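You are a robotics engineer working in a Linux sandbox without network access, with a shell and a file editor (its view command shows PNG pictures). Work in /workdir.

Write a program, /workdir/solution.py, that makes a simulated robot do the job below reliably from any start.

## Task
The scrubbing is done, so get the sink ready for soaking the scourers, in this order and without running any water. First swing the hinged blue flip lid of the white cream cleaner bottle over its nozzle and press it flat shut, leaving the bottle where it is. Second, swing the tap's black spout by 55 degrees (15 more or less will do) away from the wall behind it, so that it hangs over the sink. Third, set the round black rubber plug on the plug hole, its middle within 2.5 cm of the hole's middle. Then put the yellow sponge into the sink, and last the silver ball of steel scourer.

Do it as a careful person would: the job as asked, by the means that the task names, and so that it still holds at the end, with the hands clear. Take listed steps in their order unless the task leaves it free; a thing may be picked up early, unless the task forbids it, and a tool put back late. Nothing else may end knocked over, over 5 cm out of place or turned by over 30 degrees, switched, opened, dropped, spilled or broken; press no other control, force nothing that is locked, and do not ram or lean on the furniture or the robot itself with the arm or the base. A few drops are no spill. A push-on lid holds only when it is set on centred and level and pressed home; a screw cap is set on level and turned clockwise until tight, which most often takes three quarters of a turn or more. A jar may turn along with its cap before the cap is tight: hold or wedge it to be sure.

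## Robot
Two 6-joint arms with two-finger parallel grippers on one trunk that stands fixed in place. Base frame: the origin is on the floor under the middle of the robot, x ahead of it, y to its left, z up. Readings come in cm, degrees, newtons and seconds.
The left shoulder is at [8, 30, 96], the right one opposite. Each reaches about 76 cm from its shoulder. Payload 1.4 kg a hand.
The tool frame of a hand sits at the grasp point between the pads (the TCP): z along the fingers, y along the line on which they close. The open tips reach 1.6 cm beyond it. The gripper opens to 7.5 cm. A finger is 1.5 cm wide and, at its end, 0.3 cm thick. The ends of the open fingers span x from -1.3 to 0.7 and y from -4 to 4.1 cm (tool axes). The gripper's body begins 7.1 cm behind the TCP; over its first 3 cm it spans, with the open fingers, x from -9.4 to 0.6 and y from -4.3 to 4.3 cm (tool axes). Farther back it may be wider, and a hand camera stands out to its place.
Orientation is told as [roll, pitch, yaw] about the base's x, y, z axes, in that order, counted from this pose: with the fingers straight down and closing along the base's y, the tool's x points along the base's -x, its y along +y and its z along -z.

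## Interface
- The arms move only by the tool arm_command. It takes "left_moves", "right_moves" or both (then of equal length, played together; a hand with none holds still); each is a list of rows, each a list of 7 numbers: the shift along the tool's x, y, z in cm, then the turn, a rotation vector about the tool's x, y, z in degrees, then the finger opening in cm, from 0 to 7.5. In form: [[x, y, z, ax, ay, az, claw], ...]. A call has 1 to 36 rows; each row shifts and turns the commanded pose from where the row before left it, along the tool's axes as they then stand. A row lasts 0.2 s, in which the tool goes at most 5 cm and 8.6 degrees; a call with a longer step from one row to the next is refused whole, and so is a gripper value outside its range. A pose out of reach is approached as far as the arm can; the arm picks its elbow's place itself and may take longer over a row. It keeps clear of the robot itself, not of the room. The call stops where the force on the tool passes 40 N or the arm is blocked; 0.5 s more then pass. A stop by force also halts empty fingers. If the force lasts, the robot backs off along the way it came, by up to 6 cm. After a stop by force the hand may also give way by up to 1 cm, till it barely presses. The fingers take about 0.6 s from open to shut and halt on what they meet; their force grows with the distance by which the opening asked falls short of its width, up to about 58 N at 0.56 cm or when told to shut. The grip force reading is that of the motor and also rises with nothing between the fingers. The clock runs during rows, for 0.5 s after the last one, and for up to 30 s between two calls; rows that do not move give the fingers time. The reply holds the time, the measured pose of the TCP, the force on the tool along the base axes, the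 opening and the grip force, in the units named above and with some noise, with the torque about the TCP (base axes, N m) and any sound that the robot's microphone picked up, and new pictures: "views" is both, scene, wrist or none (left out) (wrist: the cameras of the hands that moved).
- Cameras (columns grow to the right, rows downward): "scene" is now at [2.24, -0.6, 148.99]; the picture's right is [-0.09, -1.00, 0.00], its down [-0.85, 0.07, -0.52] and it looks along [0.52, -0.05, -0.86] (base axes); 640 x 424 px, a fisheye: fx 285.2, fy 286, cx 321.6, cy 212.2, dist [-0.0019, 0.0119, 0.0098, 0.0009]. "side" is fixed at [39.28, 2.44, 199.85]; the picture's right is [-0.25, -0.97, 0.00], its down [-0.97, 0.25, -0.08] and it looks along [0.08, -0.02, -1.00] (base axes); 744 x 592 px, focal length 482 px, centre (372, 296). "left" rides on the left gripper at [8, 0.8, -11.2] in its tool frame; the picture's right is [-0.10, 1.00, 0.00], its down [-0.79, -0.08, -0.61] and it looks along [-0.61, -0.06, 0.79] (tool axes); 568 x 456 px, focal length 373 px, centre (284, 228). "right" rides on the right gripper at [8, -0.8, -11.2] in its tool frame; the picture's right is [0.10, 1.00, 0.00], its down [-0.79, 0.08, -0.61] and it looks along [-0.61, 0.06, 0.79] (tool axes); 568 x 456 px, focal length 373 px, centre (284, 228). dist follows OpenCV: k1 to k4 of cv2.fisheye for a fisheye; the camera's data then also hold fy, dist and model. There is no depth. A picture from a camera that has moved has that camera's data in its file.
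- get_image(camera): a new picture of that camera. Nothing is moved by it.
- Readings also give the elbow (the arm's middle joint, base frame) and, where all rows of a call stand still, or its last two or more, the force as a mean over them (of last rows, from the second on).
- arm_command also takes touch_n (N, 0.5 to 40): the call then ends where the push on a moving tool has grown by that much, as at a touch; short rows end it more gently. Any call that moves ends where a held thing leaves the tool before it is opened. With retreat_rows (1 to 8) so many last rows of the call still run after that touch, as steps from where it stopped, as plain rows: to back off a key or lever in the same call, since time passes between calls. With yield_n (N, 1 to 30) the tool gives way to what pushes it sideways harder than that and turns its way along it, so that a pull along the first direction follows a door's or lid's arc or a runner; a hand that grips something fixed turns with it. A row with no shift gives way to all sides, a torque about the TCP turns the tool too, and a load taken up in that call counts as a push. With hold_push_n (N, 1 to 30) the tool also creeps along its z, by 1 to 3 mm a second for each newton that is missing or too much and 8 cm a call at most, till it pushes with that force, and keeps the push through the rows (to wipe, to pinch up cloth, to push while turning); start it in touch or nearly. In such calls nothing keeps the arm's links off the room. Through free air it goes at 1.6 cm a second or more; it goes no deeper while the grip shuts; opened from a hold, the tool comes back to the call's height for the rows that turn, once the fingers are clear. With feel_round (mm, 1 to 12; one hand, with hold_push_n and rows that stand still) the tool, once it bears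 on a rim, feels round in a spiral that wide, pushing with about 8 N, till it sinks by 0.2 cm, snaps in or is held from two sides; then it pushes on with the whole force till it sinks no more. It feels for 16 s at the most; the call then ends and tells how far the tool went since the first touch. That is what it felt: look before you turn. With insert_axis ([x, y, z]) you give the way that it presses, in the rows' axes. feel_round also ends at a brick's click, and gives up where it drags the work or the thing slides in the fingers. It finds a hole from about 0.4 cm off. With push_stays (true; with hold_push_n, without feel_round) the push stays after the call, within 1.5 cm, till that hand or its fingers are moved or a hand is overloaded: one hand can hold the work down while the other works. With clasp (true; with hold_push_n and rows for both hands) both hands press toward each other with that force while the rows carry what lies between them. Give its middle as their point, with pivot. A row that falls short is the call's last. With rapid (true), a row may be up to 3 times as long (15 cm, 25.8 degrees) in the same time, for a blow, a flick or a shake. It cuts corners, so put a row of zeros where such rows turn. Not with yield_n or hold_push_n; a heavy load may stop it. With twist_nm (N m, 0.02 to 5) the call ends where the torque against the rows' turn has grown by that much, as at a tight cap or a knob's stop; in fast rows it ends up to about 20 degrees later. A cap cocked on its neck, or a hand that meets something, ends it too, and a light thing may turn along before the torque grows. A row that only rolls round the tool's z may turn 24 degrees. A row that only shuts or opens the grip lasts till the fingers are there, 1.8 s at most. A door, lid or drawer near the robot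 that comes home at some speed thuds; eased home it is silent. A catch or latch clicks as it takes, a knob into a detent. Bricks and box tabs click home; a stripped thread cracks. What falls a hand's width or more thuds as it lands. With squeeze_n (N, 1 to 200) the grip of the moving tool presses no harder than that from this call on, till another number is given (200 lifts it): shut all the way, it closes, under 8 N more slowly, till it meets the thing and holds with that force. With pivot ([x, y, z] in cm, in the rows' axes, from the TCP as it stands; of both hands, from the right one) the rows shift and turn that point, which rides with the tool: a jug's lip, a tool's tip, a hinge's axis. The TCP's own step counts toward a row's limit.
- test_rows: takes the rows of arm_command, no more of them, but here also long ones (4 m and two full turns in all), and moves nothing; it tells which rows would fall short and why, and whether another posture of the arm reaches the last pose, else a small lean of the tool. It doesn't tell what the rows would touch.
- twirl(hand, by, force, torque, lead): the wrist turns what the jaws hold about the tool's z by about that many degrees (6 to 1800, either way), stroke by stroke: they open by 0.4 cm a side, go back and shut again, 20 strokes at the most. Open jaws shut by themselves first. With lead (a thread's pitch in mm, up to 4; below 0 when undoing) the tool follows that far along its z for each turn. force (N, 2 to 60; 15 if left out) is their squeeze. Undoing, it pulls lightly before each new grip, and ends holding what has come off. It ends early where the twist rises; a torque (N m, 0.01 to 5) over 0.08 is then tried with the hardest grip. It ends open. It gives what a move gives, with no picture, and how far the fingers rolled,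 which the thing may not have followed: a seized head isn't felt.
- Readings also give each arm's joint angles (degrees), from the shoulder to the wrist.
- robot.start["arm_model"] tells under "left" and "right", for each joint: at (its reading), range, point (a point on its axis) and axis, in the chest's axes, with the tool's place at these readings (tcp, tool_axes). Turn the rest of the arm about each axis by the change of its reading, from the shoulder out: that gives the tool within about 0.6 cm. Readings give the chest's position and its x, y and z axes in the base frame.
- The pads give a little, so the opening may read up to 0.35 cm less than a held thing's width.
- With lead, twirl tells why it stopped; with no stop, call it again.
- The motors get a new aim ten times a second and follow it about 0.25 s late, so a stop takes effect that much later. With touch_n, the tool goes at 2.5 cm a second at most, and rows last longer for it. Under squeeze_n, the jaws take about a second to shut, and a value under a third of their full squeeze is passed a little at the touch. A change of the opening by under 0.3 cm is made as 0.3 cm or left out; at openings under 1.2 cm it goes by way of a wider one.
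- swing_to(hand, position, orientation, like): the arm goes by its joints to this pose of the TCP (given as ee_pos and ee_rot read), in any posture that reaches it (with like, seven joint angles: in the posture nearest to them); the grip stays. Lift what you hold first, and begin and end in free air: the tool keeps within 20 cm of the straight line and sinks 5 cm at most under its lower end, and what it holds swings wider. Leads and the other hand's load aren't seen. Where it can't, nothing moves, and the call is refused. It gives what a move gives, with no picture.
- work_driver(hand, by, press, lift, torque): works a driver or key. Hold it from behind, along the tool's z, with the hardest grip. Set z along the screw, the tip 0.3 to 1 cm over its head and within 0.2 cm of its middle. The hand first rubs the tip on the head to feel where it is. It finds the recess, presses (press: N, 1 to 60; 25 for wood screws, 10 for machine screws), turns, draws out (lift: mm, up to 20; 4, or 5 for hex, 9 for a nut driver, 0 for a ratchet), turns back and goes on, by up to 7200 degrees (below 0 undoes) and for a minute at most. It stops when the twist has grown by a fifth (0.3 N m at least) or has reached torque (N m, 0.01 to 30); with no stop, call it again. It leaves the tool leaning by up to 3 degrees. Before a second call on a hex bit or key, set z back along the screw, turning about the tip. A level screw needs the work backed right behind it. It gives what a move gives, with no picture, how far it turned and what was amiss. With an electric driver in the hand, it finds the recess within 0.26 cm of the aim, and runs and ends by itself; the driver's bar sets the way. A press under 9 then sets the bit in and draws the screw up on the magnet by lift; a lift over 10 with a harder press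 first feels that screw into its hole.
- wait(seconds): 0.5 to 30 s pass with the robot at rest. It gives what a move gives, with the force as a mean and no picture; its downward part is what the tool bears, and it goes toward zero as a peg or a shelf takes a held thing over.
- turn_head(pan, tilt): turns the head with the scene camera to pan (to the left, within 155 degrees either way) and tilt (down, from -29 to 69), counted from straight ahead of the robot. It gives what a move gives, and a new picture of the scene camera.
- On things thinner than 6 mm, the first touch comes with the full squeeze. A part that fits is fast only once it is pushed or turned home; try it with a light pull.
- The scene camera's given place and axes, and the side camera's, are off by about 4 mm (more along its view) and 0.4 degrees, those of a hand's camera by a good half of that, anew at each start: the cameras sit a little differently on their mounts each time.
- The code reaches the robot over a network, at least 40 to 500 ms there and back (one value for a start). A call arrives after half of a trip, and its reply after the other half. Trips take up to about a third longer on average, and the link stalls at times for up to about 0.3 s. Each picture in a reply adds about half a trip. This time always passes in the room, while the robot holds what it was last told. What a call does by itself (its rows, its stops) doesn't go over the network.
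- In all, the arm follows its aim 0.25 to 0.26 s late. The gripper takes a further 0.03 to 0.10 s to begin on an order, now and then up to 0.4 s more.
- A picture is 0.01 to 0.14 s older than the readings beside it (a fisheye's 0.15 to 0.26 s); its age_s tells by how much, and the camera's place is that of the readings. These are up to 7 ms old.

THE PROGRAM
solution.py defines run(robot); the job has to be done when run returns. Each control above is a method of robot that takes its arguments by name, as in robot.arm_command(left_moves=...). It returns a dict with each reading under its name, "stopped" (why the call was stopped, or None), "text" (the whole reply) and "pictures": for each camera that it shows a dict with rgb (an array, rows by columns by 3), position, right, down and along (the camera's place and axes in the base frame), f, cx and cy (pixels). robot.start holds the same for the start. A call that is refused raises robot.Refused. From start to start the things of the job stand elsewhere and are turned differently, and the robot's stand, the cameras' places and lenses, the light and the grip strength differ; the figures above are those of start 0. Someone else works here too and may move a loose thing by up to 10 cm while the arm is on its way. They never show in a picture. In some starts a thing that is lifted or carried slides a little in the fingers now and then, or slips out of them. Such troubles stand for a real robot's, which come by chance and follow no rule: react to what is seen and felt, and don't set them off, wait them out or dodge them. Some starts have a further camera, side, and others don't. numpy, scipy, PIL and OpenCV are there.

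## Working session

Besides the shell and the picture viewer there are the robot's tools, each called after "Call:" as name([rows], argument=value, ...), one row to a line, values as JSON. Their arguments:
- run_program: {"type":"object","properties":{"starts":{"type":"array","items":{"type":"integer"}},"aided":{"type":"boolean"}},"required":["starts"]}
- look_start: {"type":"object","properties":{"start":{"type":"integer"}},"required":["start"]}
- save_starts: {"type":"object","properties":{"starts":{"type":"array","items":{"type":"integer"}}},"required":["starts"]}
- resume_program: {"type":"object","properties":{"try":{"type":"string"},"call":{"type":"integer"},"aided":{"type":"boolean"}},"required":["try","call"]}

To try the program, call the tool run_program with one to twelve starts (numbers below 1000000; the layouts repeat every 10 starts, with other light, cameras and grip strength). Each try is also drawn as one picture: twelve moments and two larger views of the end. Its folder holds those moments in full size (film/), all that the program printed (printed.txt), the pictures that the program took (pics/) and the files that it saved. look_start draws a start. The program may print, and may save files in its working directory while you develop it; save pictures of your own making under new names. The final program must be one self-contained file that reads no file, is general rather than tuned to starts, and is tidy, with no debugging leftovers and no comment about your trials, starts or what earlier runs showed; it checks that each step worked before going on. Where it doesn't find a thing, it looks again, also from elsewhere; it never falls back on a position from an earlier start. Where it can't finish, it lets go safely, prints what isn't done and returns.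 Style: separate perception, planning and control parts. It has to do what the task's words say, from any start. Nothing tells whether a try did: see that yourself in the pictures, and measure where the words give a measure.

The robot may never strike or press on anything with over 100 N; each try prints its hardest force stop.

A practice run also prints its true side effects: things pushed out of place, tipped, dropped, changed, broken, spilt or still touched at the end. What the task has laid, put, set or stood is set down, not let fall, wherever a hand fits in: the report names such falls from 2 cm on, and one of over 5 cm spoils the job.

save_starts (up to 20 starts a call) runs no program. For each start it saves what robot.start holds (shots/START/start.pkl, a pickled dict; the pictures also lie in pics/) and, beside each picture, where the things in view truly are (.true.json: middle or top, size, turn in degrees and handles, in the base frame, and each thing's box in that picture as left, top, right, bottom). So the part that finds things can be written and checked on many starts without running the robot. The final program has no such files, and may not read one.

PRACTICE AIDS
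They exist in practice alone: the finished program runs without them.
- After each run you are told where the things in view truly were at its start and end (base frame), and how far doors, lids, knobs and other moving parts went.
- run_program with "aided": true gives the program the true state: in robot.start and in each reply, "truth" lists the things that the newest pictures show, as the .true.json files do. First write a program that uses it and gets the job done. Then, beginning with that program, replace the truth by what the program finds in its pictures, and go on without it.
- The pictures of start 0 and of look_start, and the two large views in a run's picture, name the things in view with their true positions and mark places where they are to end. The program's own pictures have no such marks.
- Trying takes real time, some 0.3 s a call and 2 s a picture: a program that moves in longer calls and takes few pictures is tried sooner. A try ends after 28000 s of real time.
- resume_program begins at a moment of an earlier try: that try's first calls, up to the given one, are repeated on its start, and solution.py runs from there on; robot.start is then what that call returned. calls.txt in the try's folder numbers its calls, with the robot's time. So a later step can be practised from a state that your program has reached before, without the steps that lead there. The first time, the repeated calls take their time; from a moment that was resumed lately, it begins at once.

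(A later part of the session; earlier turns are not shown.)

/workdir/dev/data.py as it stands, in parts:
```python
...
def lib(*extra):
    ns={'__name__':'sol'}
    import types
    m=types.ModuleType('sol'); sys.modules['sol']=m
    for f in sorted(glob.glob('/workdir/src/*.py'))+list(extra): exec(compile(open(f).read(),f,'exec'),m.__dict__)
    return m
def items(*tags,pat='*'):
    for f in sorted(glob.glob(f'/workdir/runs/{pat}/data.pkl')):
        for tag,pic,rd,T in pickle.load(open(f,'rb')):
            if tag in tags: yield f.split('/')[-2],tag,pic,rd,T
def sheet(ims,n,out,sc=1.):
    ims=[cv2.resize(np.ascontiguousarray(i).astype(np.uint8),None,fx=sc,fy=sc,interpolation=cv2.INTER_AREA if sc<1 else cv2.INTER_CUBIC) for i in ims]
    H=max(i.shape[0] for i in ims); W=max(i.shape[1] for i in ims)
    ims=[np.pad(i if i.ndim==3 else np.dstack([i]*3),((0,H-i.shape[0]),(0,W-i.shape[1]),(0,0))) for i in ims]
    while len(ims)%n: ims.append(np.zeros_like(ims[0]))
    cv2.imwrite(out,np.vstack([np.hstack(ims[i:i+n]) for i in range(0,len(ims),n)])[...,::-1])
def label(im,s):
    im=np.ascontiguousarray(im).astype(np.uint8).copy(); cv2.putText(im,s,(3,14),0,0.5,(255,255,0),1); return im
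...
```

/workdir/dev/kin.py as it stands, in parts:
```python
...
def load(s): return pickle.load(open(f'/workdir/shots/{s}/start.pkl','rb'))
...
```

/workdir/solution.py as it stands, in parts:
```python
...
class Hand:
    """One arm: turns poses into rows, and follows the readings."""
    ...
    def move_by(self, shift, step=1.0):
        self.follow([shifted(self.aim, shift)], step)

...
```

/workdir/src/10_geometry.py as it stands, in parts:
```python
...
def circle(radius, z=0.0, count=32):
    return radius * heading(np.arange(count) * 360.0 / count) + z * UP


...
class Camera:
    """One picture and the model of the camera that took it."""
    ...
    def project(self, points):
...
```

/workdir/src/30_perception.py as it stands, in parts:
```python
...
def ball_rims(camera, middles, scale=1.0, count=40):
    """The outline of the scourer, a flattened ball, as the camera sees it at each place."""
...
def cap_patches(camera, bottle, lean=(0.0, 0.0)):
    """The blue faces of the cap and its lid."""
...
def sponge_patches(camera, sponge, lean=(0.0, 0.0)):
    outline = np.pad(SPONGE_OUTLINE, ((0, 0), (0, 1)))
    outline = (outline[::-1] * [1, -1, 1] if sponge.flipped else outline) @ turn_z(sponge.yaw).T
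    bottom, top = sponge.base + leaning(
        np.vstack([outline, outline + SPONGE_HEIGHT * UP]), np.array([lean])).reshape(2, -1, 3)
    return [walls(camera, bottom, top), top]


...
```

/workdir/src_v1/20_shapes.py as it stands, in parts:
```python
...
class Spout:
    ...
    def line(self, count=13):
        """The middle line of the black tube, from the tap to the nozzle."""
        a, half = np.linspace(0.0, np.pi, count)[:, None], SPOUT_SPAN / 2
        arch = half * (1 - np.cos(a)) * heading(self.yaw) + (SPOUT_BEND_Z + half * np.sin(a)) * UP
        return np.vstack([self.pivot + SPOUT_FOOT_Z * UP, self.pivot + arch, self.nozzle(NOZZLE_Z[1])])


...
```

Call:
run_program(starts=[0,3])

```text
start 0: the program ran to its end; ended at 378 s after 155 calls; force stops 0; side effects: none; picture: runs/009_start0/film.png
truly, at the start (base frame, cm): cream cleaner flip lid middle [44.8, 21.5, 108.2], turned to 120.0 degrees (shut 0.0, open 150.0); tap spout middle [77.8, -17.4, 110.6], turned to 55.0 degrees (shut -100.0, open 60.0); sink plug middle [40.7, 0.8, 87.5], turned -100.0 degrees; plug hole top [56.5, -23.7, 71.8], turned -90.0 degrees; sponge middle [58.3, 8.6, 88.0]; sink top [58.8, -23.8, 72.4], turned -90.0 degrees; steel scourer middle [37.5, 9.5, 87.7]; cream cleaner middle [41.5, 21.5, 96.3], turned -90.0 degrees; small burner cap middle [45.5, 44.9, 86.4], turned -90.0 degrees; pan support middle [45.5, 44.9, 86.2], turned -90.0 degrees; sponge cloth middle [58.1, 7.6, 86.5], its own corners [[52.5, 16.7, 86.2], [51.9, -1.2, 86.2], [52.7, -1.0, 86.6], [53.3, 16.8, 86.6]], 53% lying open; oven knob middle [28.7, 37.5, 79.0], turned to 0.0 degrees (shut 0.0, open 240.0); pan support middle [71.0, 44.9, 86.2], turned -90.0 degrees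; belly pot middle [71.0, 44.9, 92.7], turned -138.0 degrees; pot lid middle [71.0, 44.9, 99.5], turned -90.0 degrees; back right ring knob middle [28.7, 61.5, 79.0], turned to 0.0 degrees (shut 0.0, open 160.0)
truly, at the end (base frame, cm): cream cleaner flip lid middle [41.5, 21.5, 107.0], turned to -0.0 degrees (shut 0.0, open 150.0); tap spout middle [69.2, -11.2, 110.6], turned to -1.3 degrees (shut -100.0, open 60.0); sink plug middle [56.8, -23.7, 73.6], turned -142.0 degrees; plug hole top [56.5, -23.7, 71.8], turned -90.0 degrees; sponge middle [65.9, -14.4, 73.9]; sink top [58.8, -23.8, 72.4], turned -90.0 degrees; steel scourer middle [63.6, -32.3, 74.1]; small burner cap middle [45.5, 44.9, 86.4], turned -90.0 degrees; pan support middle [45.5, 44.9, 86.2], turned -90.0 degrees; cream cleaner middle [41.5, 21.5, 96.3], turned -90.0 degrees; oven knob middle [28.7, 37.5, 79.0], turned to 0.0 degrees (shut 0.0, open 240.0); back right ring knob middle [28.7, 61.5, 79.0], turned to 0.0 degrees (shut 0.0, open 160.0); front right ring knob middle [28.7, 69.0, 79.0], turned to 0.0 degrees (shut 0.0, open 160.0); pot lid middle [71.0, 44.9, 99.5], turned -90.0 degrees; belly pot middle [71.0, 44.9, 92.7], turned -138.0 degrees; large burner cap middle [45.5, 75.9, 86.4], turned -90.0 degrees
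truly, parts that move: cream cleaner flip lid turns from 0 (shut) to 150 (open) degrees: 120 at the start, -0 to 120 on the way, -0 at the end; tap spout turns from -100 (shut) to 60 (open) degrees: 55 at the start, -1.3 to 55 on the way, -1.3 at the end; oven knob turns from 0 (shut) to 240 (open) degrees: 0 at the start, 0 to 0 on the way, 0 at the end; back right ring knob turns from 0 (shut) to 160 (open) degrees: 0 at the start, 0 to 0 on the way, 0 at the end; front right ring knob turns from 0 (shut) to 160 (open) degrees: 0 at the start, 0 to 0 on the way, 0 at the end; tap lever turns from 0 (shut) to 30 (open) degrees: 0 at the start, 0 to 0 on the way, 0 at the end; tap heat knob turns from 0 (shut) to 95 (open) degrees: -0 at the start, -0 to -0 on the way, -0 at the end; hand soap pump slides from 0 (shut) to 11 (open) mm: -0 at the start, -0 to -0 on the way, -0 at the end
 (Grasp(side='right', yaw=51.68127827164636, tilt=26, corner=0), True) q=[]
[326] right [ 34.72 -33.9  107.88  -7.57  59.6 ] lag [-0.01 -0.14  0.12] gap 7.5 grip 0.1 F [-0.1, 0.1, -2.4]  
[332] right [36.36  8.16 94.67 51.3  26.4 ] lag [-0.13  0.11 -0.28] gap 7.5 grip 0.0 F [-5.5, -6.2, -2.1]  
  [332] fit_scourer -> [37.84  9.7  84.91] yaw 0 q=[0.61, 1.56]
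[335] right [36.27  7.81 89.55 51.46 26.7 ] lag [-0.11  0.04 -0.91] gap 7.5 grip 0.0 F [1.0, 3.1, 2.8]  
[336] right [36.25  7.75 88.9  51.51 26.8 ] lag [-0.07  0.02 -0.9 ] gap 7.5 grip 0.0 F [2.5, 3.8, 2.0]  
  [336] fit_scourer -> [38.95  9.3  85.68] yaw 0 q=[0.63, 0.93]
[339] right [37.15  7.31 89.16 51.56 26.4 ] lag [ 0.18  0.05 -0.38] gap 7.5 grip 0.1 F [-4.0, -3.4, -1.0]  
[340] right [37.45  7.37 89.69 51.56 26.5 ] lag [ 0.13  0.02 -0.39] gap 7.5 grip 0.0 F [-3.5, -4.1, -1.1]  
[342] right [38.58  8.78 87.94 51.56 26.  ] lag [ 0.32  0.31 -0.44] gap 7.5 grip 0.0 F [-3.3, -3.5, 0.0]  
[343] right [38.92  9.25 87.89 51.56 26.4 ] lag [ 0.16  0.13 -0.45] gap 7.5 grip 0.0 F [-4.7, -4.9, -0.8]  
[344] right [38.91  9.27 87.92 51.56 26.5 ] lag [ 0.01 -0.07 -0.49] gap 7.5 grip 0.0 F [1.7, 2.6, 0.1]  
  [344] fit_scourer -> [38.63  9.25 85.65] yaw 0 q=[0.63, 1.28]
[349] right [38.92  9.23 87.84 51.66 26.4 ] lag [ 0.   -0.03 -0.41] gap 4.09 grip 6.9 F [-2.8, -3.3, 0.7]  
[351] right [38.93  9.24 87.85 51.66 26.4 ] lag [-0.01 -0.04 -0.42] gap 4.09 grip 6.4 F [-3.3, -2.9, -1.2]  
[354] right [38.86  9.   91.77 51.6  25.  ] lag [0.06 0.2  0.66] gap 4.09 grip 5.8 F [-1.5, -1.1, -1.5]  
  [354] plan_place -> (array([ 64.89, -32.02,  72.3 ]), -1.966778785369036, 30) q=[]
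[363] right [ 62.85 -32.3   78.39  -1.55  29.4 ] lag [ 0.33 -0.21 -0.36] gap 4.09 grip 5.6 F [-7.0, 0.6, 1.4]  
[365] right [ 63.27 -32.55  75.59  -1.75  29.5 ] lag [ 0.24 -0.17 -0.43] gap 4.09 grip 5.8 F [-7.8, 0.0, 1.5]  
[367] right [ 63.69 -32.59  74.38  -1.75  30.5 ] lag [-0.27 -0.1  -0.98] gap 4.09 grip 6.5 F [0.2, 0.3, 1.1]  
[368] right [ 63.69 -32.59  74.31  -1.75  30.6 ] lag [-0.27 -0.1  -0.91] gap 7.5 grip 0.1 F [-0.7, 1.0, 0.6]  
[372] right [ 60.44 -32.5   78.79  -1.9   29.7 ] lag [-0.02 -0.08  0.61] gap 7.5 grip 0.0 F [7.2, 0.9, -1.9]  
[377] right [ 34.91 -34.07 108.24  -7.93  60.3 ] lag [-0.2   0.03 -0.24] gap 7.5 grip 0.1 F [1.9, 1.8, 2.8]  
  [377] find_plug -> [ 58.69 -23.26  72.3 ] yaw 0 q=[]
  [377] find_sponge -> [ 67.   -13.23  72.7 ] yaw -1 q=[0.79, 0.79]
  [377] find_scourer -> [ 65.2  -31.73  72.3 ] yaw 0 q=[]
All done.

start 3: the program ran to its end; ended at 388 s after 194 calls; force stops 0; side effects: sponge on the floor; picture: runs/009_start3/film.png
truly, at the start (base frame, cm): cream cleaner flip lid middle [49.8, 16.5, 108.2], turned to 120.0 degrees (shut 0.0, open 150.0); tap spout middle [82.8, -22.4, 110.6], turned to 55.0 degrees (shut -100.0, open 60.0); sink plug middle [47.3, -2.0, 87.5], turned 106.0 degrees; plug hole top [61.5, -28.8, 71.8], turned -90.0 degrees; sponge middle [63.3, 3.6, 88.0]; sink top [63.8, -28.8, 72.4], turned -90.0 degrees; steel scourer middle [42.5, 4.5, 87.7]; oven knob middle [33.7, 32.5, 79.0], turned to 0.0 degrees (shut 0.0, open 240.0); small burner cap middle [50.5, 39.9, 86.4], turned -90.0 degrees; pan support middle [50.5, 39.9, 86.2], turned -90.0 degrees; cream cleaner middle [46.5, 16.5, 96.3], turned -90.0 degrees; sponge cloth middle [63.1, 2.6, 86.5], its own corners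 [[57.5, 11.7, 86.2], [56.9, -6.2, 86.2], [57.7, -6.0, 86.6], [58.3, 11.8, 86.6]], 53% lying open; pan support middle [76.0, 39.9, 86.2], turned -90.0 degrees; belly pot middle [76.0, 39.9, 92.7], turned -138.0 degrees; pot lid middle [76.0, 39.9, 99.5], turned -90.0 degrees; right sink cupboard door middle [37.3, -34.8, 46.4], turned to 0.0 degrees (shut 0.0, open 88.0)
truly, at the end (base frame, cm): cream cleaner flip lid middle [46.5, 16.5, 107.0], turned to -0.0 degrees (shut 0.0, open 150.0); tap spout middle [74.3, -16.4, 110.6], turned to 0.2 degrees (shut -100.0, open 60.0); sink plug middle [61.6, -28.6, 73.3], turned 86.0 degrees; plug hole top [61.5, -28.8, 71.8], turned -90.0 degrees; sponge middle [-14.9, -31.1, 1.1]; sink top [63.8, -28.8, 72.4], turned -90.0 degrees; steel scourer middle [42.5, 4.5, 87.7]; small burner cap middle [50.5, 39.9, 86.4], turned -90.0 degrees; pan support middle [50.5, 39.9, 86.2], turned -90.0 degrees; oven knob middle [33.7, 32.5, 79.0], turned to 0.0 degrees (shut 0.0, open 240.0); cream cleaner middle [46.6, 16.5, 96.3], turned -90.0 degrees; back right ring knob middle [33.7, 56.5, 79.0], turned to 0.0 degrees (shut 0.0, open 160.0); front right ring knob middle [33.7, 64.0, 79.0], turned to 0.0 degrees (shut 0.0, open 160.0); large burner cap middle [50.5, 70.9, 86.4], turned -90.0 degrees; pan support middle [50.5, 70.9, 86.2], turned -90.0 degrees; front left ring knob middle [33.7, 71.5, 79.0], turned to 0.0 degrees (shut 0.0, open 160.0)
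truly, parts that move: cream cleaner flip lid turns from 0 (shut) to 150 (open) degrees: 120 at the start, -0 to 120 on the way, -0 at the end; tap spout turns from -100 (shut) to 60 (open) degrees: 55 at the start, 0.2 to 55 on the way, 0.2 at the end; oven knob turns from 0 (shut) to 240 (open) degrees: 0 at the start, 0 to 0 on the way, 0 at the end; right sink cupboard door turns from 0 (shut) to 88 (open) degrees: 0 at the start, 0 to 0 on the way, 0 at the end; tap lever turns from 0 (shut) to 30 (open) degrees: 0 at the start, 0 to 0 on the way, 0 at the end; tap heat knob turns from 0 (shut) to 95 (open) degrees: -0 at the start, -0 to -0 on the way, -0 at the end; back right ring knob turns from 0 (shut) to 160 (open) degrees: 0 at the start, 0 to 0 on the way, 0 at the end; front right ring knob turns from 0 (shut) to 160 (open) degrees: 0 at the start, 0 to 0 on the way, 0 at the end
104.52   5.01  24.4 ] lag [ 0.03  0.15 -0.15] gap 6.99 grip 0.0 F [-2.4, -2.8, -3.1]  
  [348] find_plug -> [ 60.94 -26.1   72.3 ] yaw 0 q=[]
  [348] find_sponge -> None q=[0.0, 0.0]
  [348] find_scourer -> None q=[]
  [348] plan_lookout -> [ 46.16  -8.9  104.37  27.73  25.  ] q=[]
[352] right [ 46.    -8.97 104.74  27.16  25.4 ] lag [ 0.16  0.07 -0.37] gap 6.99 grip 0.2 F [-7.2, -3.6, -5.0]  
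  [352] find_plug -> None q=[]
  [352] find_sponge -> None q=[-1.17, -3.81]
  [352] find_scourer -> [67.04 -5.73 86.  ] yaw 0 q=[]
Starting the step anew: the sponge is in none of the pictures
[357] right [ 34.69 -33.96 108.08  -8.26  59.2 ] lag [ 0.04 -0.08 -0.08] gap 6.99 grip 0.0 F [1.0, 2.5, 2.5]  
  [357] find_plug -> [ 62.13 -29.11  72.3 ] yaw 0 q=[]
  [357] find_sponge -> None q=[-11.3, -9.62]
  [357] find_scourer -> [41.88  4.59 86.  ] yaw 0 q=[]
  [357] find_plug -> [ 62.13 -29.11  72.3 ] yaw 0 q=[]
  [357] find_sponge -> None q=[-7.52, 0.0]
  [357] find_scourer -> [41.88  4.59 86.  ] yaw 0 q=[]
  [357] find_plug -> [ 61.53 -29.1   72.3 ] yaw 0 q=[]
  [357] find_sponge -> None q=[-49.91, -0.58]
  [357] find_scourer -> [41.88  4.59 86.  ] yaw 0 q=[]
  [357] find_plug -> [ 60.93 -28.5   72.3 ] yaw 0 q=[]
  [357] find_sponge -> None q=[-817.73, -890.65]
  [357] find_scourer -> [41.88  3.39 86.  ] yaw 0 q=[]
  [357] plan_lookout -> [ 45.65 -26.41  95.51 -13.58   5.  ] q=[]
[373] right [ 45.39 -26.74  95.74 -14.03   5.1 ] lag [ 0.26  0.33 -0.23] gap 6.99 grip 0.0 F [-7.8, -1.0, -2.1]  
  [373] find_plug -> [ 63.93 -28.51  72.3 ] yaw 0 q=[]
  [373] find_sponge -> None q=[0.0, 0.0]
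  [373] find_scourer -> None q=[]
  [373] plan_lookout -> [ 30.24  -2.3  104.37   5.16  25.  ] q=[]
[379] right [ 30.16  -2.47 104.52   5.01  24.5 ] lag [ 0.08  0.17 -0.15] gap 6.99 grip 0.0 F [-2.9, -4.2, -4.0]  
  [379] find_plug -> [ 60.94 -26.1   72.3 ] yaw 0 q=[]
  [379] find_sponge -> None q=[0.0, 0.0]
  [379] find_scourer -> None q=[]
  [379] plan_lookout -> [ 46.16  -8.9  104.37  27.73  25.  ] q=[]
[383] right [ 46.05  -8.92 104.7   27.49  25.3 ] lag [ 0.11  0.02 -0.33] gap 6.99 grip 0.0 F [-5.0, -2.2, -3.8]  
  [383] find_plug -> None q=[]
  [383] find_sponge -> None q=[0.0, 0.0]
  [383] find_scourer -> [67.04 -5.73 86.  ] yaw 0 q=[]
Starting the step anew: the sponge is in none of the pictures
[388] right [ 34.65 -33.97 107.99  -8.44  59.4 ] lag [ 0.08 -0.07  0.01] gap 6.99 grip 0.1 F [1.6, 1.3, 3.1]  
Not done: put the sponge into the sink; put the steel scourer into the sink
```

```bash
cd /workdir && cut -c1-190 runs/009_start3/printed.txt | head -150
```

```text
[0] left [39.65 29.96 88.55 -0.6  -0.1 ] lag  gap 7.51 grip 0.0 F [-0.4, 0.3, 0.1]  
[0] right [ 39.79 -30.31  88.46  -0.     0.3 ] lag  gap 7.51 grip 0.0 F [1.1, -0.2, -0.2]  
  [0] find_spout -> [ 83.81 -11.3    0.  ] yaw -98.1 q=[0.66]
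  [0] find_unit -> [ 62.12 -28.66  71.9 ] yaw -4.3 spout [ 83.81 -11.3    0.  ] yaw -98.1 q=[0.66]
  [0] find_bottle -> [ 45.9   16.14 106.6 ] yaw 2 angle 120.0 q=[0.73, 0.93]
  [0] find_plug -> [47.36 -2.56 86.  ] yaw 0 q=[]
  [0] find_sponge -> [63.85  3.3  86.4 ] yaw 180 q=[0.93, 0.92]
  [0] find_scourer -> [41.87  4.47 86.  ] yaw 0 q=[]
[10] left [ 32.3   42.25 108.1   25.2   59.4 ] lag [-0.01  0.01 -0.1 ] gap 7.51 grip 0.0 F [0.8, -2.8, 0.1]  
[14] right [ 34.58 -33.91 107.49  -8.03  59.  ] lag [ 0.15 -0.13  0.51] gap 7.51 grip 0.1 F [0.5, 0.4, -0.9]  
  [14] find_spout -> [ 83.63 -11.25   0.  ] yaw -97.3 q=[0.66]
  [14] find_unit -> [ 61.43 -28.8   71.9 ] yaw -0.3 spout [ 83.63 -11.25   0.  ] yaw -97.3 q=[0.66]
  [14] find_bottle -> [ 45.9  16.1 106.6] yaw 3 angle 120.0 q=[0.64, 0.91]
  [14] find_plug -> [47.25 -2.64 86.  ] yaw 0 q=[]
  [14] find_sponge -> [63.45  3.21 86.4 ] yaw 0 q=[0.91, 0.9]
  [14] find_scourer -> [41.88  4.59 86.  ] yaw 0 q=[]
[18] left [ 32.28  42.26 108.06  25.3   59.4 ] lag [ 0.01 -0.   -0.06] gap 7.51 grip 0.0 F [1.4, -1.0, 2.4]  
  [18] fit_fingers -> [0.25 0.34 0.11] q=[0.83, 0.72]
[19] right [ 34.58 -33.93 107.52  -8.03  59.  ] lag [ 0.15 -0.11  0.48] gap 7.51 grip 0.1 F [0.8, 2.3, -0.9]  
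  [19] fit_fingers -> [ 0.03  0.17 -0.09] q=[0.84, 0.69]
  [19] find_bottle -> [ 45.99  15.95 106.6 ] yaw 6 angle 120.0 q=[0.7, 0.89]
  [19] plan_lid -> ('right', np.float64(85.90848310784628), 82) q=[]
[28] right [ 46.21   8.1  109.28  85.32  82.21] lag [ 0.21  0.05 -0.14] gap 7.51 grip 0.1 F [-8.6, -3.3, -3.2]  
  [28] fit_bottle -> [ 45.97  16.49 108.37] yaw -3 angle 120.0 q=[1.99, 0.78]
[32] right [ 46.23   8.14 109.26  85.71  82.2 ] lag [ 0.19  0.01 -0.12] gap 0.0 grip 42.8 F [-1.3, -1.2, -1.0]  
[34] right [ 52.5   10.22 109.23  85.82  82.21] lag [ 0.22 -0.02 -0.32] gap 0.0 grip 42.0 F [-8.4, -3.9, -2.5]  
  [34] fit_bottle -> [ 45.72  16.59 108.13] yaw 2 angle 114.8 q=[2.0, 0.81]
[38] right [ 53.04  16.11 108.67  86.16  82.55] lag [ 0.05  0.2  -0.6 ] gap 0.0 grip 42.4 F [-8.3, -5.9, -2.2]  
[39] right [ 53.01  16.3  108.62  86.16  82.55] lag [-0.09  0.22 -0.84] gap 0.0 grip 42.3 F [1.6, 0.9, 2.4]  
[40] right [ 52.96  16.43 107.36  86.2   81.8 ] lag [-0.19  0.11  0.19] gap 0.0 grip 42.3 F [3.6, 1.5, 1.1]  
[41] right [ 52.84  16.26 108.54  86.02  82.01] lag [-0.16  0.18  0.03] gap 0.0 grip 42.4 F [0.6, 0.5, -1.0]  
[46] right [ 46.07  16.13 110.44  85.78  82.81] lag [-0.58 -0.05 -0.51] gap 0.0 grip 41.9 F [6.1, 2.6, 2.1]  
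[46] right [ 46.14  16.17 110.42  85.8   83.22] lag [-0.65 -0.09 -0.79] gap 0.0 grip 42.0 F [6.2, 3.6, 3.0]  
[47] right [ 46.07  16.14 110.41  85.92  83.52] lag [-0.58 -0.06 -1.08] gap 0.0 grip 41.9 F [5.7, 3.0, 2.9]  
[48] right [ 46.07  16.15 110.37  85.83  83.89] lag [-0.58 -0.07 -1.34] gap 0.0 grip 42.3 F [4.7, 4.2, 3.6]  
[49] right [ 46.1   16.17 110.36  85.74  84.14] lag [-0.61 -0.09 -1.63] gap 0.0 grip 42.6 F [4.3, 1.7, 3.8]  
[50] right [ 46.14  16.2  110.36  85.75  84.54] lag [-0.65 -0.12 -1.93] gap 0.0 grip 42.3 F [6.1, 3.4, 2.7]  
[52] right [ 45.37  11.48 113.01  85.74  81.54] lag [-0.23 -0.34  0.62] gap 0.0 grip 42.1 F [6.5, 4.7, 1.9]  
[54] right [ 46.35   9.05 110.08  85.72  81.36] lag [-0.19 -0.34  0.6 ] gap 0.0 grip 42.6 F [4.7, 3.0, 1.0]  
[56] right [ 46.26   8.99 110.12  85.72  81.36] lag [-0.1  -0.28  0.56] gap 7.51 grip 0.1 F [3.8, 3.1, 0.2]  
  [56] fit_bottle -> [ 46.04  17.95 108.68] yaw 14 angle 24.0 q=[1.54, 0.74]
[59] right [ 46.26   8.98 110.12  85.72  81.36] lag [-0.1  -0.27  0.56] gap 0.0 grip 42.7 F [2.9, 3.0, -0.7]  
[61] right [ 47.3   12.2  114.95  85.94  82.23] lag [-0.05  0.21 -0.32] gap 0.0 grip 42.3 F [-9.3, -6.2, -6.5]  
[63] right [ 47.62  17.82 114.08  85.85  82.33] lag [-0.03  0.24 -0.54] gap 0.0 grip 42.1 F [-7.3, -6.9, -4.2]  
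[64] right [ 47.57  17.93 114.03  85.95  82.33] lag [ 0.03  0.16 -0.71] gap 0.0 grip 42.3 F [-3.1, -2.5, -1.1]  
[65] right [ 47.61  17.89 113.98  85.84  82.33] lag [ 0.06  0.11 -0.83] gap 0.0 grip 42.4 F [-0.6, -1.3, 0.8]  
[67] right [ 46.36  17.43 110.38  85.65  82.23] lag [-0.55 -0.03  0.1 ] gap 0.0 grip 42.2 F [5.9, 4.6, 1.6]  ['heard: click']
[70] right [ 45.65  12.83 113.39  85.52  81.16] lag [-0.19 -0.37  0.79] gap 0.0 grip 42.0 F [6.2, 4.7, 1.1]  
[71] right [ 46.56  10.59 110.49  85.62  81.17] lag [-0.12 -0.31  0.74] gap 0.0 grip 41.9 F [5.4, 4.5, 1.3]  
[73] right [ 46.56  10.49 110.54  85.86  81.62] lag [-0.12 -0.21  0.69] gap 7.51 grip 0.0 F [3.7, 2.0, 1.0]  
  [73] fit_bottle -> [ 46.03  16.84 108.37] yaw 13 angle 3.3 q=[2.0, 0.84]
[81] right [ 34.74 -33.94 108.05  -7.99  60.3 ] lag [-0.01 -0.1  -0.05] gap 7.51 grip 0.0 F [-1.1, 2.7, 0.5]  
  [81] find_spout -> [ 83.08 -11.15   0.  ] yaw -95.6 q=[0.66]
  [81] plan_spout -> ('right', -2.0996459064375683, 92) q=[]
[83] right [ 34.81 -33.98 107.88  -8.09  59.9 ] lag [-0.08 -0.06  0.12] gap 5.99 grip 0.0 F [-0.9, 1.2, -0.5]  
[88] right [ 73.69 -32.52 102.37  -2.3   92.9 ] lag [ 0.27  0.03 -0.61] gap 5.99 grip 0.0 F [-9.0, 0.5, 0.2]  
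  [88] fit_nozzle -> [ 80.49 -32.87 103.76] q=[0.74, 0.68]
[90] right [ 76.98 -32.74 104.2   -2.4   92.8 ] lag [ 0.28  0.03 -0.68] gap 5.99 grip 0.0 F [-8.6, 0.9, 0.0]  
  [90] fit_nozzle -> [ 80.35 -32.92 103.54] q=[0.73, 0.62]
[93] right [ 80.41 -33.   104.19  -2.4   93.  ] lag [ 0.22  0.11 -0.83] gap 5.99 grip 0.1 F [-18.1, 1.1, -1.6]  
[96] right [ 80.43 -33.   103.82  -2.5   92.1 ] lag [ 0.2   0.11 -0.46] gap 2.77 grip 18.4 F [-2.1, 0.6, 1.2]  
[97] right [ 80.43 -33.   103.81  -2.5   92.1 ] lag [ 0.2   0.11 -0.45] gap 2.77 grip 18.2 F [-1.3, 1.0, 1.5]  
[103] right [ 63.99 -21.46 103.41 -29.54  92.11] lag [-0.73  0.06  0.63] gap 2.74 grip 18.6 F [5.6, -0.3, -2.4]  
[104] right [ 63.61 -20.84 103.51 -28.94  92.07] lag [-1.07 -0.5   1.17] gap 2.74 grip 18.1 F [15.2, 3.3, -5.3]  
[105] right [ 62.85 -21.46 104.07 -30.6   91.8 ] lag [-0.31  0.12  0.61] gap 6.03 grip 0.0 F [4.3, 0.1, -1.0]  
[107] right [ 56.81 -17.74 103.88 -30.4   91.47] lag [-0.3  -0.05  0.55] gap 6.03 grip 0.0 F [3.6, 1.5, 0.2]  
[112] right [ 34.79 -33.92 107.48  -8.35  59.6 ] lag [-0.06 -0.12  0.52] gap 6.03 grip 0.0 F [0.4, 1.5, -3.1]  
  [112] find_spout -> [ 83.19 -11.12   0.  ] yaw -152.6 q=[0.66]
[114] right [ 34.77 -33.9  107.52  -8.07  59.6 ] lag [-0.04 -0.14  0.48] gap 7.51 grip 0.2 F [0.6, 2.1, -2.8]  
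[119] right [ 57.5  -30.67  81.53  21.25  30.8 ] lag [-0.27  0.24 -0.84] gap 7.51 grip 0.0 F [-2.9, 0.0, 3.0]  
[120] right [ 57.35 -30.25  80.64  21.35  30.7 ] lag [-0.38  0.05 -0.78] gap 7.51 grip 0.0 F [1.2, -0.7, 1.4]  
  [120] fit_drain -> [ 62.36 -28.38  72.46] q=[3.25, 1.58]
[126] right [ 34.89 -33.92 107.97  -7.81  59.8 ] lag [-0.16 -0.12  0.03] gap 7.51 grip 0.2 F [1.3, -0.8, 0.0]  
  [126] find_plug -> [47.25 -2.64 86.  ] yaw 0 q=[]
  [126] find_sponge -> [63.35  3.22 86.4 ] yaw 0 q=[0.91, 0.9]
  [126] find_scourer -> [41.88  4.59 86.  ] yaw 0 q=[]
  [126] plan_place -> (array([ 61.43, -28.8 ,  71.9 ]), 31.23705387528278, 25) q=[]
  [126] plan_transfer -> (Grasp(side='right', yaw=48.56445872370346, tilt=22, corner=0), True) q=[]
[130] right [ 34.81 -33.98 108.09  -8.1   60.1 ] lag [-0.08 -0.06 -0.09] gap 5.0 grip 0.1 F [1.0, -0.6, 0.7]  
[136] right [45.73 -4.74 95.09 47.86 22.3 ] lag [-0.17  0.19 -0.23] gap 5.0 grip 0.1 F [-2.7, -3.1, -1.7]  
  [136] fit_plug -> [47.59 -0.59 86.83] yaw 0 q=[0.75, 0.65]
[138] right [45.97 -2.31 91.61 48.5  22.9 ] lag [-0.2   0.04 -0.71] gap 5.0 grip 0.0 F [-1.2, -2.9, 1.9]  
[139] right [45.88 -2.39 91.   48.44 22.7 ] lag [-0.15 -0.04 -0.59] gap 5.0 grip 0.1 F [2.6, 0.5, 1.3]  
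  [139] fit_plug -> [47.45 -0.63 86.71] yaw 0 q=[0.76, 0.66]
[140] right [45.78 -2.49 90.77 48.44 22.4 ] lag [-0.14 -0.05 -0.35] gap 5.0 grip 0.1 F [2.6, 1.7, 2.2]  
[141] right [45.79 -2.51 90.77 48.44 22.4 ] lag [-0.14 -0.05 -0.11] gap 5.0 grip 0.1 F [1.1, 1.2, 1.0]  
[143] right [47.19 -1.13 89.46 48.54 22.5 ] lag [-0.08  0.23 -0.36] gap 5.0 grip 0.2 F [-6.7, -5.6, -1.7]  
[144] right [47.2  -0.96 89.45 48.36 22.3 ] lag [-0.03  0.33 -0.61] gap 5.0 grip 0.1 F [-5.2, -4.3, 0.6]  
[145] right [47.22 -0.93 89.4  48.4  22.  ] lag [-0.    0.41 -0.8 ] gap 5.0 grip 0.1 F [-5.8, -5.5, 0.9]  
  [145] fit_plug -> [47.05 -0.68 86.82] yaw 0 q=[0.67, 0.57]
[148] right [47.51 -0.4  89.62 48.66 23.2 ] lag [-0.29 -0.12 -1.02] gap 1.81 grip 22.2 F [-0.3, -0.7, 1.6]  
[150] right [47.51 -0.4  89.61 48.66 23.2 ] lag [-0.29 -0.12 -1.01] gap 1.81 grip 22.0 F [-1.2, -0.4, 1.7]  
[152] right [47.24 -0.63 93.71 48.68 22.2 ] lag [-0.02  0.11 -0.11] gap 1.78 grip 22.3 F [-7.4, -4.5, -3.3]  
  [152] plan_place -> (array([ 61.43, -28.8 ,  71.9 ]), 31.23705387528278, 25) q=[]
[159] right [ 62.49 -28.03  79.7   30.89  25.4 ] lag [ 0.   -0.15 -0.33] gap 1.78 grip 21.6 F [-15.0, 1.3, -0.2]  
[161] right [ 62.54 -28.28  77.03  30.79  25.4 ] lag [-0.04 -0.05 -0.5 ] gap 1.78 grip 21.6 F [-10.7, 1.3, 1.4]  
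[163] right [ 62.64 -28.23  75.63  30.84  25.6 ] lag [-0.19 -0.   -0.96] gap 1.78 grip 22.0 F [2.7, -0.5, 2.1]  
[164] right [ 62.48 -28.18  75.34  30.87  25.1 ] lag [-0.03 -0.05 -0.67] gap 5.0 grip 0.5 F [-7.2, -0.6, 2.2]  
[167] right [ 59.73 -29.43  79.82  30.98  23.6 ] lag [ 0.55 -0.12  1.09] gap 5.0 grip 0.1 F [-5.4, 0.6, -2.9]  
[169] right [ 59.84 -29.43  79.9   31.04  23.8 ] lag [ 0.44 -0.12  1.01] gap 7.47 grip 0.0 F [4.8, -0.2, -0.6]  
[174] right [ 57.46 -30.47  81.47  21.15  30.8 ] lag [-0.23  0.04 -0.78] gap 7.47 grip 0.0 F [0.5, -0.5, 2.2]  
[175] right [ 57.09 -30.45  80.68  21.2   30.6 ] lag [-0.08  0.05 -0.76] gap 7.47 grip 0.2 F [0.5, -0.2, 1.1]  
  [175] fit_plug -> [ 62.52 -28.18  72.7 ] yaw 0 q=[0.76, 0.68]
[181] right [ 34.95 -34.03 108.08  -7.79  60.  ] lag [-0.22 -0.01 -0.08] gap 7.47 grip 0.1 F [3.5, -2.7, 3.4]  
  [181] find_plug -> [ 62.13 -29.11  72.3 ] yaw 0 q=[]
  [181] find_sponge -> [63.46  3.22 86.4 ] yaw -0 q=[0.9, 0.9]
  [181] find_scourer -> [41.88  4.59 86.  ] yaw 0 q=[]
  [181] plan_place -> (array([ 70.47, -19.85,  72.3 ]), 38.952605679404115, 45) q=[]
  [181] plan_transfer -> (Grasp(side='right', yaw=np.float64(31.737359509724683), tilt=46, corner=0), True) q=[]
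[185] right [ 34.88 -34.07 108.18  -7.99  60.3 ] lag [-0.15  0.03 -0.18] gap 6.99 grip 0.1 F [1.6, -0.7, 1.5]  
[191] right [56.88 -3.4  93.78 30.97 46.4 ] lag [-0.04  0.43 -0.31] gap 6.99 grip 0.1 F [-7.0, -3.4, -2.0]  
  [191] fit_sponge -> [63.79  5.19 88.46] yaw -0 q=[0.92]
[195] right [58.97  0.33 92.54 31.74 46.4 ] lag [-0.04  0.21 -0.5 ] gap 6.99 grip 0.1 F [-5.6, -4.0, -1.6]  
  [195] fit_sponge -> [63.37  4.86 88.32] yaw -1 q=[0.9]
[197] right [58.42 -0.2  90.75 31.61 44.6 ] lag [0.05 0.21 0.97] gap 6.99 grip 0.1 F [8.0, 4.6, 0.8]  
[199] right [58.54 -0.16 92.14 31.61 44.8 ] lag [0.03 0.18 1.05] gap 6.99 grip 0.1 F [-6.7, -3.7, -3.4]  
[201] right [60.56  1.14 92.08 31.75 46.6 ] lag [-0.14  0.   -0.62] gap 6.99 grip 0.0 F [-6.9, -5.3, -0.5]  
[202] right [60.69  1.26 90.53 31.75 47.  ] lag [-0.43 -0.3  -0.73] gap 6.99 grip 0.2 F [6.2, 2.9, 2.2]  
[203] right [60.58  1.14 90.48 31.67 47.7 ] lag [-0.62 -0.48 -0.79] gap 6.99 grip 0.4 F [9.6, 5.1, 3.0]  
  [203] fit_sponge -> [63.48  4.74 88.42] yaw -1 q=[0.84]
[211] right [60.71  1.29 91.35 31.95 48.9 ] lag [-0.75 -0.63 -1.66] gap 0.74 grip 5.3 F [-2.4, -1.8, 2.2]  
[212] right [60.69  1.31 91.37 31.85 48.9 ] lag [-0.73 -0.65 -1.68] gap 0.22 grip 20.9 F [0.2, 1.1, 1.6]  
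[213] right [60.69  1.32 91.36 31.85 48.9 ] lag [-0.73 -0.66 -1.67] gap 0.22 grip 21.0 F [0.0, 0.1, 1.4]  
Starting the step anew: the fingers have shut with no sponge between them
[219] right [ 34.82 -34.02 108.41  -8.24  60.1 ] lag [-0.09 -0.02 -0.41] gap 0.18 grip 19.3 F [2.1, 0.1, 1.9]  
  [219] find_plug -> [ 62.13 -29.11  72.3 ] yaw 0 q=[]
  [219] find_sponge -> [ 57.1  -46.81  86.4 ] yaw 130 F q=[0.79, 0.83]
  [219] find_scourer -> [41.88  4.59 86.  ] yaw 0 q=[]
  [219] plan_place -> (array([ 70.39, -37.84,  72.3 ]), -21.94783427013538, 35) q=[]
  [219] plan_transfer -> (Grasp(side='right', yaw=np.float64(-7.78411245606037), tilt=38, corner=2), True) q=[]
[222] right [ 34.75 -33.99 108.32  -8.24  60.  ] lag [-0.02 -0.05 -0.32] gap 6.99 grip 0.2 F [1.3, -0.3, 2.0]  
[226] right [ 48.48 -45.51  94.13  -8.02  38.2 ] lag [ 0.12 -0.23 -0.1 ] gap 6.99 grip 0.0 F [-8.3, 4.5, -2.2]  
  [226] fit_sponge -> None q=[-0.02]
  [226] fit_sponge -> None q=[-0.03]
Starting the step anew: the hand's camera doesn't show the sponge where it was
[232] right [ 35.03 -33.95 108.44  -7.91  60.1 ] lag [-0.3  -0.09 -0.44] gap 6.99 grip 0.0 F [-0.4, -1.8, -1.2]  
  [232] find_plug -> [ 62.13 -29.11  72.3 ] yaw 0 q=[]
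  [232] find_sponge -> None q=[0.0, -10.59]
  [232] find_scourer -> [41.88  4.59 86.  ] yaw 0 q=[]
  [232] find_plug -> [ 62.13 -29.11  72.3 ] yaw 0 q=[]
  [232] find_sponge -> None q=[-1.91, -3.4]
  [232] find_scourer -> [41.88  4.59 86.  ] yaw 0 q=[]
  [232] find_plug -> [ 61.53 -29.1   72.3 ] yaw 0 q=[]
  [232] find_sponge -> None q=[0.0, 0.0]
  [232] find_scourer -> [41.88  4.59 86.  ] yaw 0 q=[]
  [232] find_plug -> [ 60.93 -28.5   72.3 ] yaw 0 q=[]
  [232] find_sponge -> None q=[-1090.27, -958.77]
  [232] find_scourer -> [42.48  3.99 86.  ] yaw 0 q=[]
  [232] plan_lookout -> [ 45.65 -26.41  95.51 -13.58   5.  ] q=[]
[247] right [ 45.55 -26.7   95.73 -13.83   5.2 ] lag [ 0.1   0.29 -0.22] gap 6.99 grip 0.0 F [-6.3, -0.5, -2.3]  
```

View /workdir/runs/009_start3/film.png

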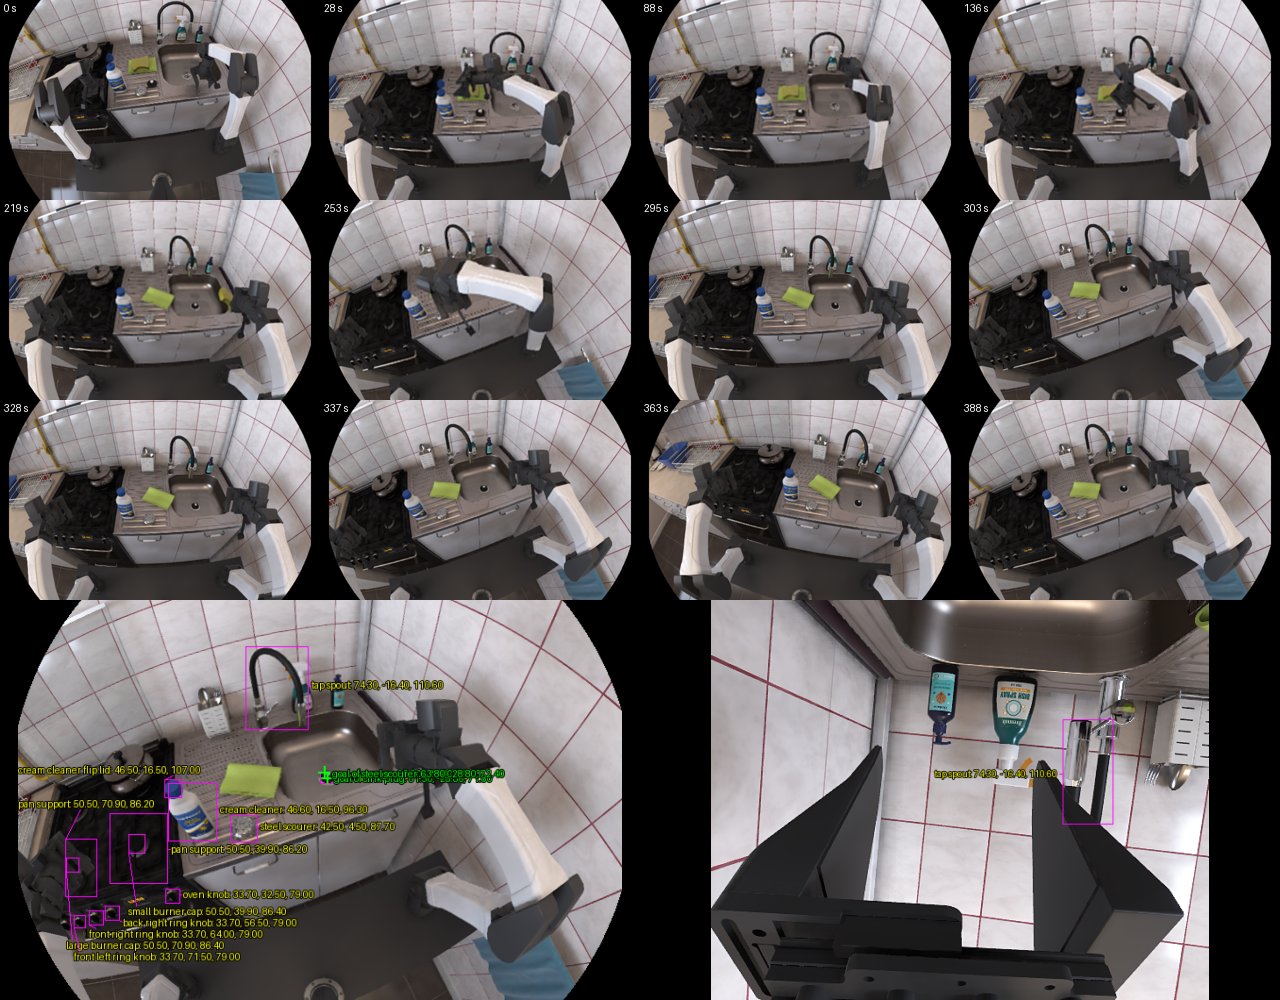

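```bash
cd /workdir && cat > dev/fits.py <<'E'
import sys; sys.path.insert(0,'/workdir/dev')
from data import *
S=lib()
def unplain(x):
    if isinstance(x,tuple) and len(x)==2 and isinstance(x[0],str) and x[0] in('Thing','Bottle','Spout','Kitchen'):
        return getattr(S,x[0])(**{k:unplain(v) for k,v in x[1].items()})
    if isinstance(x,dict): return {k:unplain(v) for k,v in x.items()}
    return x
def fits(pat,*names):
    for f in sorted(glob.glob(f'/workdir/runs/{pat}/fits.pkl')):
        for name,c,args,r,t in pickle.load(open(f,'rb')):
            if name in names:
                cam=S.Camera.__new__(S.Camera); cam.__dict__.update(c); cam.rgb=cam.rgb.astype(np.float32)
                yield f.split('/')[-2],name,cam,[unplain(a) for a in args],unplain(r),t
def draw(run,name,c,args,f,t,zoom=1):
    im=cv2.resize(c.rgb.astype(np.uint8),None,fx=zoom,fy=zoom,interpolation=cv2.INTER_CUBIC)
    def dots(P,col=(255,0,0)):
        for a in c.project(np.asarray(P)).reshape(-1,2): cv2.circle(im,tuple(int(round((v+.5)*zoom-.5)) for v in a),1,col,-1)
    if f is not None:
        if name.endswith('plug'): dots(f.base+S.circle(2.9,.3)); dots(f.base+S.circle(.92,2.65,10))
        if name.endswith('scourer'): dots(S.ball_rims(c,f.base[None]+[0,0,1.7]))
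        if name.endswith('sponge'): [dots(x) for x in S.sponge_patches(c,f,f.lean)]
        if name.endswith('drain'): dots(f+S.circle(3.6))
        if name.endswith('nozzle'): dots(f+S.circle(1.3,-4.25,12)); dots(f+S.circle(1.4,4.25,12))
        if name.endswith('bottle'): [dots(x) for x in S.cap_patches(c,f)]
        if name.endswith('spout'): dots(f.line(19))
    return im
if __name__=='__main__':
    ims=[]
    for x in fits(sys.argv[1],*sys.argv[2].split(',')):
        lo,hi=(float(v) for v in (sys.argv[3].split(',') if len(sys.argv)>3 else (0,1e9)))
        if lo<=x[5]<=hi: ims.append(label(draw(*x)[:330],f'{x[0]} {x[1]} {x[5]:.0f}'))
    sheet(ims[:20],4,'/workdir/tmp/m.png',0.85)
E
python dev/fits.py '009*' fit_bottle; grep -n "click" -B12 runs/009_start0/printed.txt | cut -c1-170
```

```text
22-  [38] fit_fingers -> [-0.16 -0.02 -0.31] q=[0.87, 0.79]
23-[40] right [ 34.49 -33.89 107.43  -7.83  58.7 ] lag [ 0.22 -0.15  0.57] gap 7.5 grip 0.1 F [0.4, 0.1, -1.5]  
24-  [40] fit_fingers -> [-0.27 -0.25  0.15] q=[0.83, 0.74]
25-  [40] find_bottle -> [ 42.1   22.35 106.6 ] yaw 7 angle 120.0 q=[0.91, 0.73]
26-  [40] plan_lid -> ('right', np.float64(87.25410766593109), 89) q=[]
27-[50] right [ 42.44  14.42 108.12  87.1   88.91] lag [0.27 0.07 0.11] gap 7.5 grip 0.0 F [-7.8, -5.2, -1.5]  
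28-  [50] fit_bottle -> [ 42.34  21.6  106.2 ] yaw 6 angle 114.4 q=[2.0, 0.89]
29-[55] right [ 42.51  14.5  108.28  87.2   89.01] lag [ 0.2  -0.01 -0.05] gap 0.0 grip 44.3 F [-1.4, -2.1, -0.6]  
30-[57] right [ 48.96  16.35 107.11  86.9   89.28] lag [ 0.24 -0.01 -0.53] gap 0.0 grip 43.6 F [-3.9, -1.9, 0.8]  
31-  [57] fit_bottle -> [ 42.4   20.35 106.1 ] yaw -2 angle 120.0 q=[2.0, 0.96]
32-[62] right [ 49.68  19.32 105.99  87.1   89.34] lag [ 0.11  0.28 -0.64] gap 0.0 grip 43.7 F [-7.2, -5.3, -1.2]  
33-[63] right [ 49.64  19.58 105.84  87.2   89.31] lag [ 0.02  0.31 -0.59] gap 0.0 grip 43.7 F [-6.9, -4.7, -1.2]  
34:[68] right [ 42.73  19.8  107.75  86.6   89.02] lag [-0.56  0.06  0.15] gap 0.0 grip 43.9 F [5.5, 3.3, 2.0]  ['heard: click']
```

View /workdir/tmp/m.png

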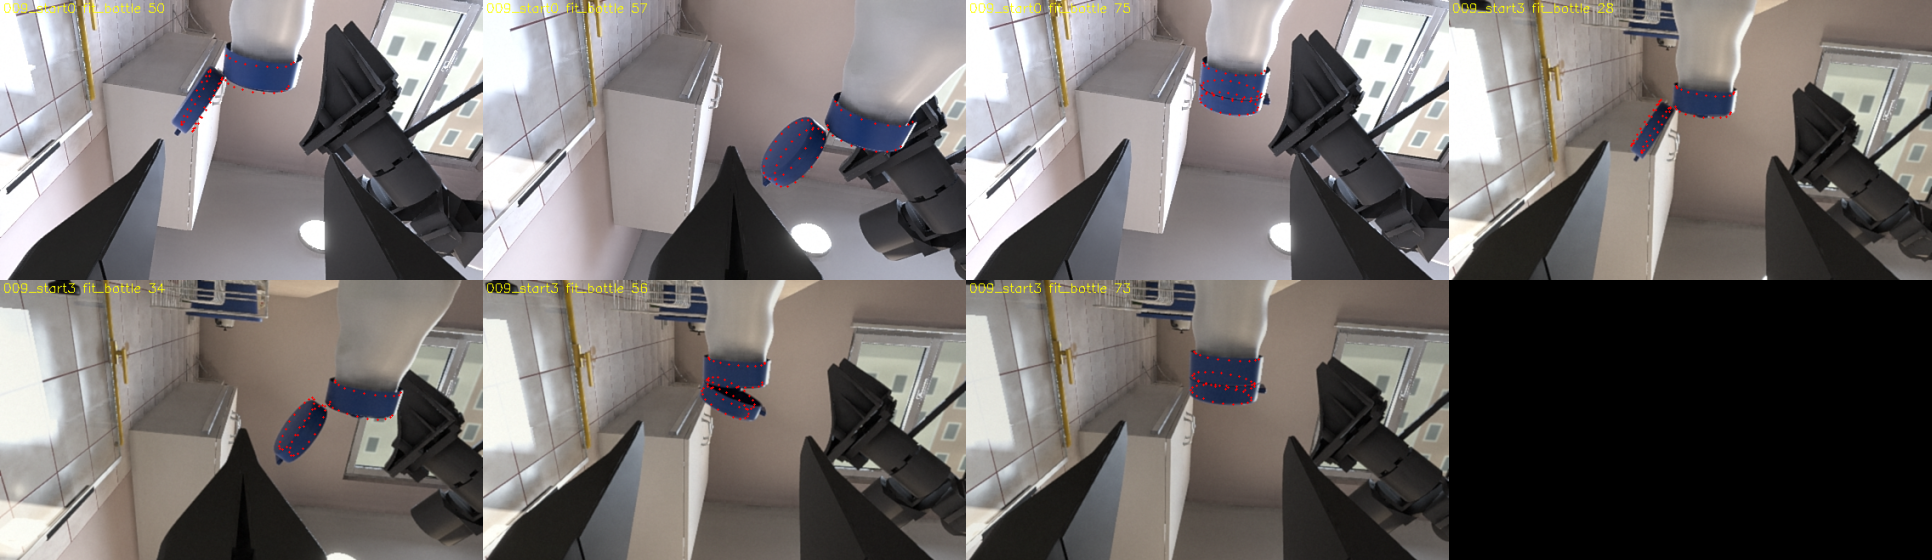

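```bash
cd /workdir && sed -n 1,36p runs/009_start3/calls.txt | cut -c1-150; cp solution.py tmp/keep.py; cat > dev/r1.py <<'E'


def run(robot):
    np.set_printoptions(precision=2, suppress=True)
    def show(tag):
        r = robot.get_image(camera='right')
        cv2.imwrite(f'v_{tag}.png', np.asarray(r['pictures']['right']['rgb'])[..., ::-1])
        print(tag, h.pose, h.lag, [(x['now'], x['pivot']) for x in r['truth'] if 'flip' in x['name']], h.clicked)
    robot.start['arm_model'] = robot.start.get('arm_model') or ARM
    h = Hand(robot, 'right'); h.opening = 0.0
    h.aim[:3] += [-0.58, -0.05, -0.51]
    show('a')
    for i in range(5):
        h.move_by([0, 0, -0.3]); show(f'b{i}')
    for i in range(4):
        h.move_by([-0.3, 0, 0]); show(f'c{i}')
E
python - <<'E'
import pickle,numpy as np
st=pickle.load(open('/workdir/shots/3/start.pkl','rb'))
import json
open('/workdir/dev/arm.py','w').write('\nARM='+json.dumps(st['arm_model'],default=lambda x:x.tolist())+'\n')
E
cat src/*.py dev/arm.py dev/r1.py > solution.py
```

```text
1 1.2 s turn_head
2 2.4 s wait
3 2.4 s get_image
4 3.2 s get_image
5 9.5 s arm_command
6 13.8 s arm_command
7 13.9 s get_image
8 14.6 s get_image
9 17.9 s arm_command
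10 18.0 s get_image
11 19.4 s arm_command
12 19.5 s get_image
13 19.8 s get_image
14 27.7 s arm_command
15 27.8 s get_image
16 31.5 s arm_command
17 33.5 s arm_command
18 33.6 s get_image
19 38.1 s arm_command
20 38.9 s arm_command
21 39.7 s arm_command
22 41.1 s arm_command
23 45.5 s arm_command
24 46.3 s arm_command
25 47.1 s arm_command
26 47.9 s arm_command
27 48.7 s arm_command
28 49.5 s arm_command
29 52.1 s arm_command
30 53.7 s arm_command
31 55.5 s arm_command
32 55.6 s get_image
33 59.1 s arm_command
34 60.9 s arm_command
35 63.1 s arm_command
36 63.9 s arm_command
```

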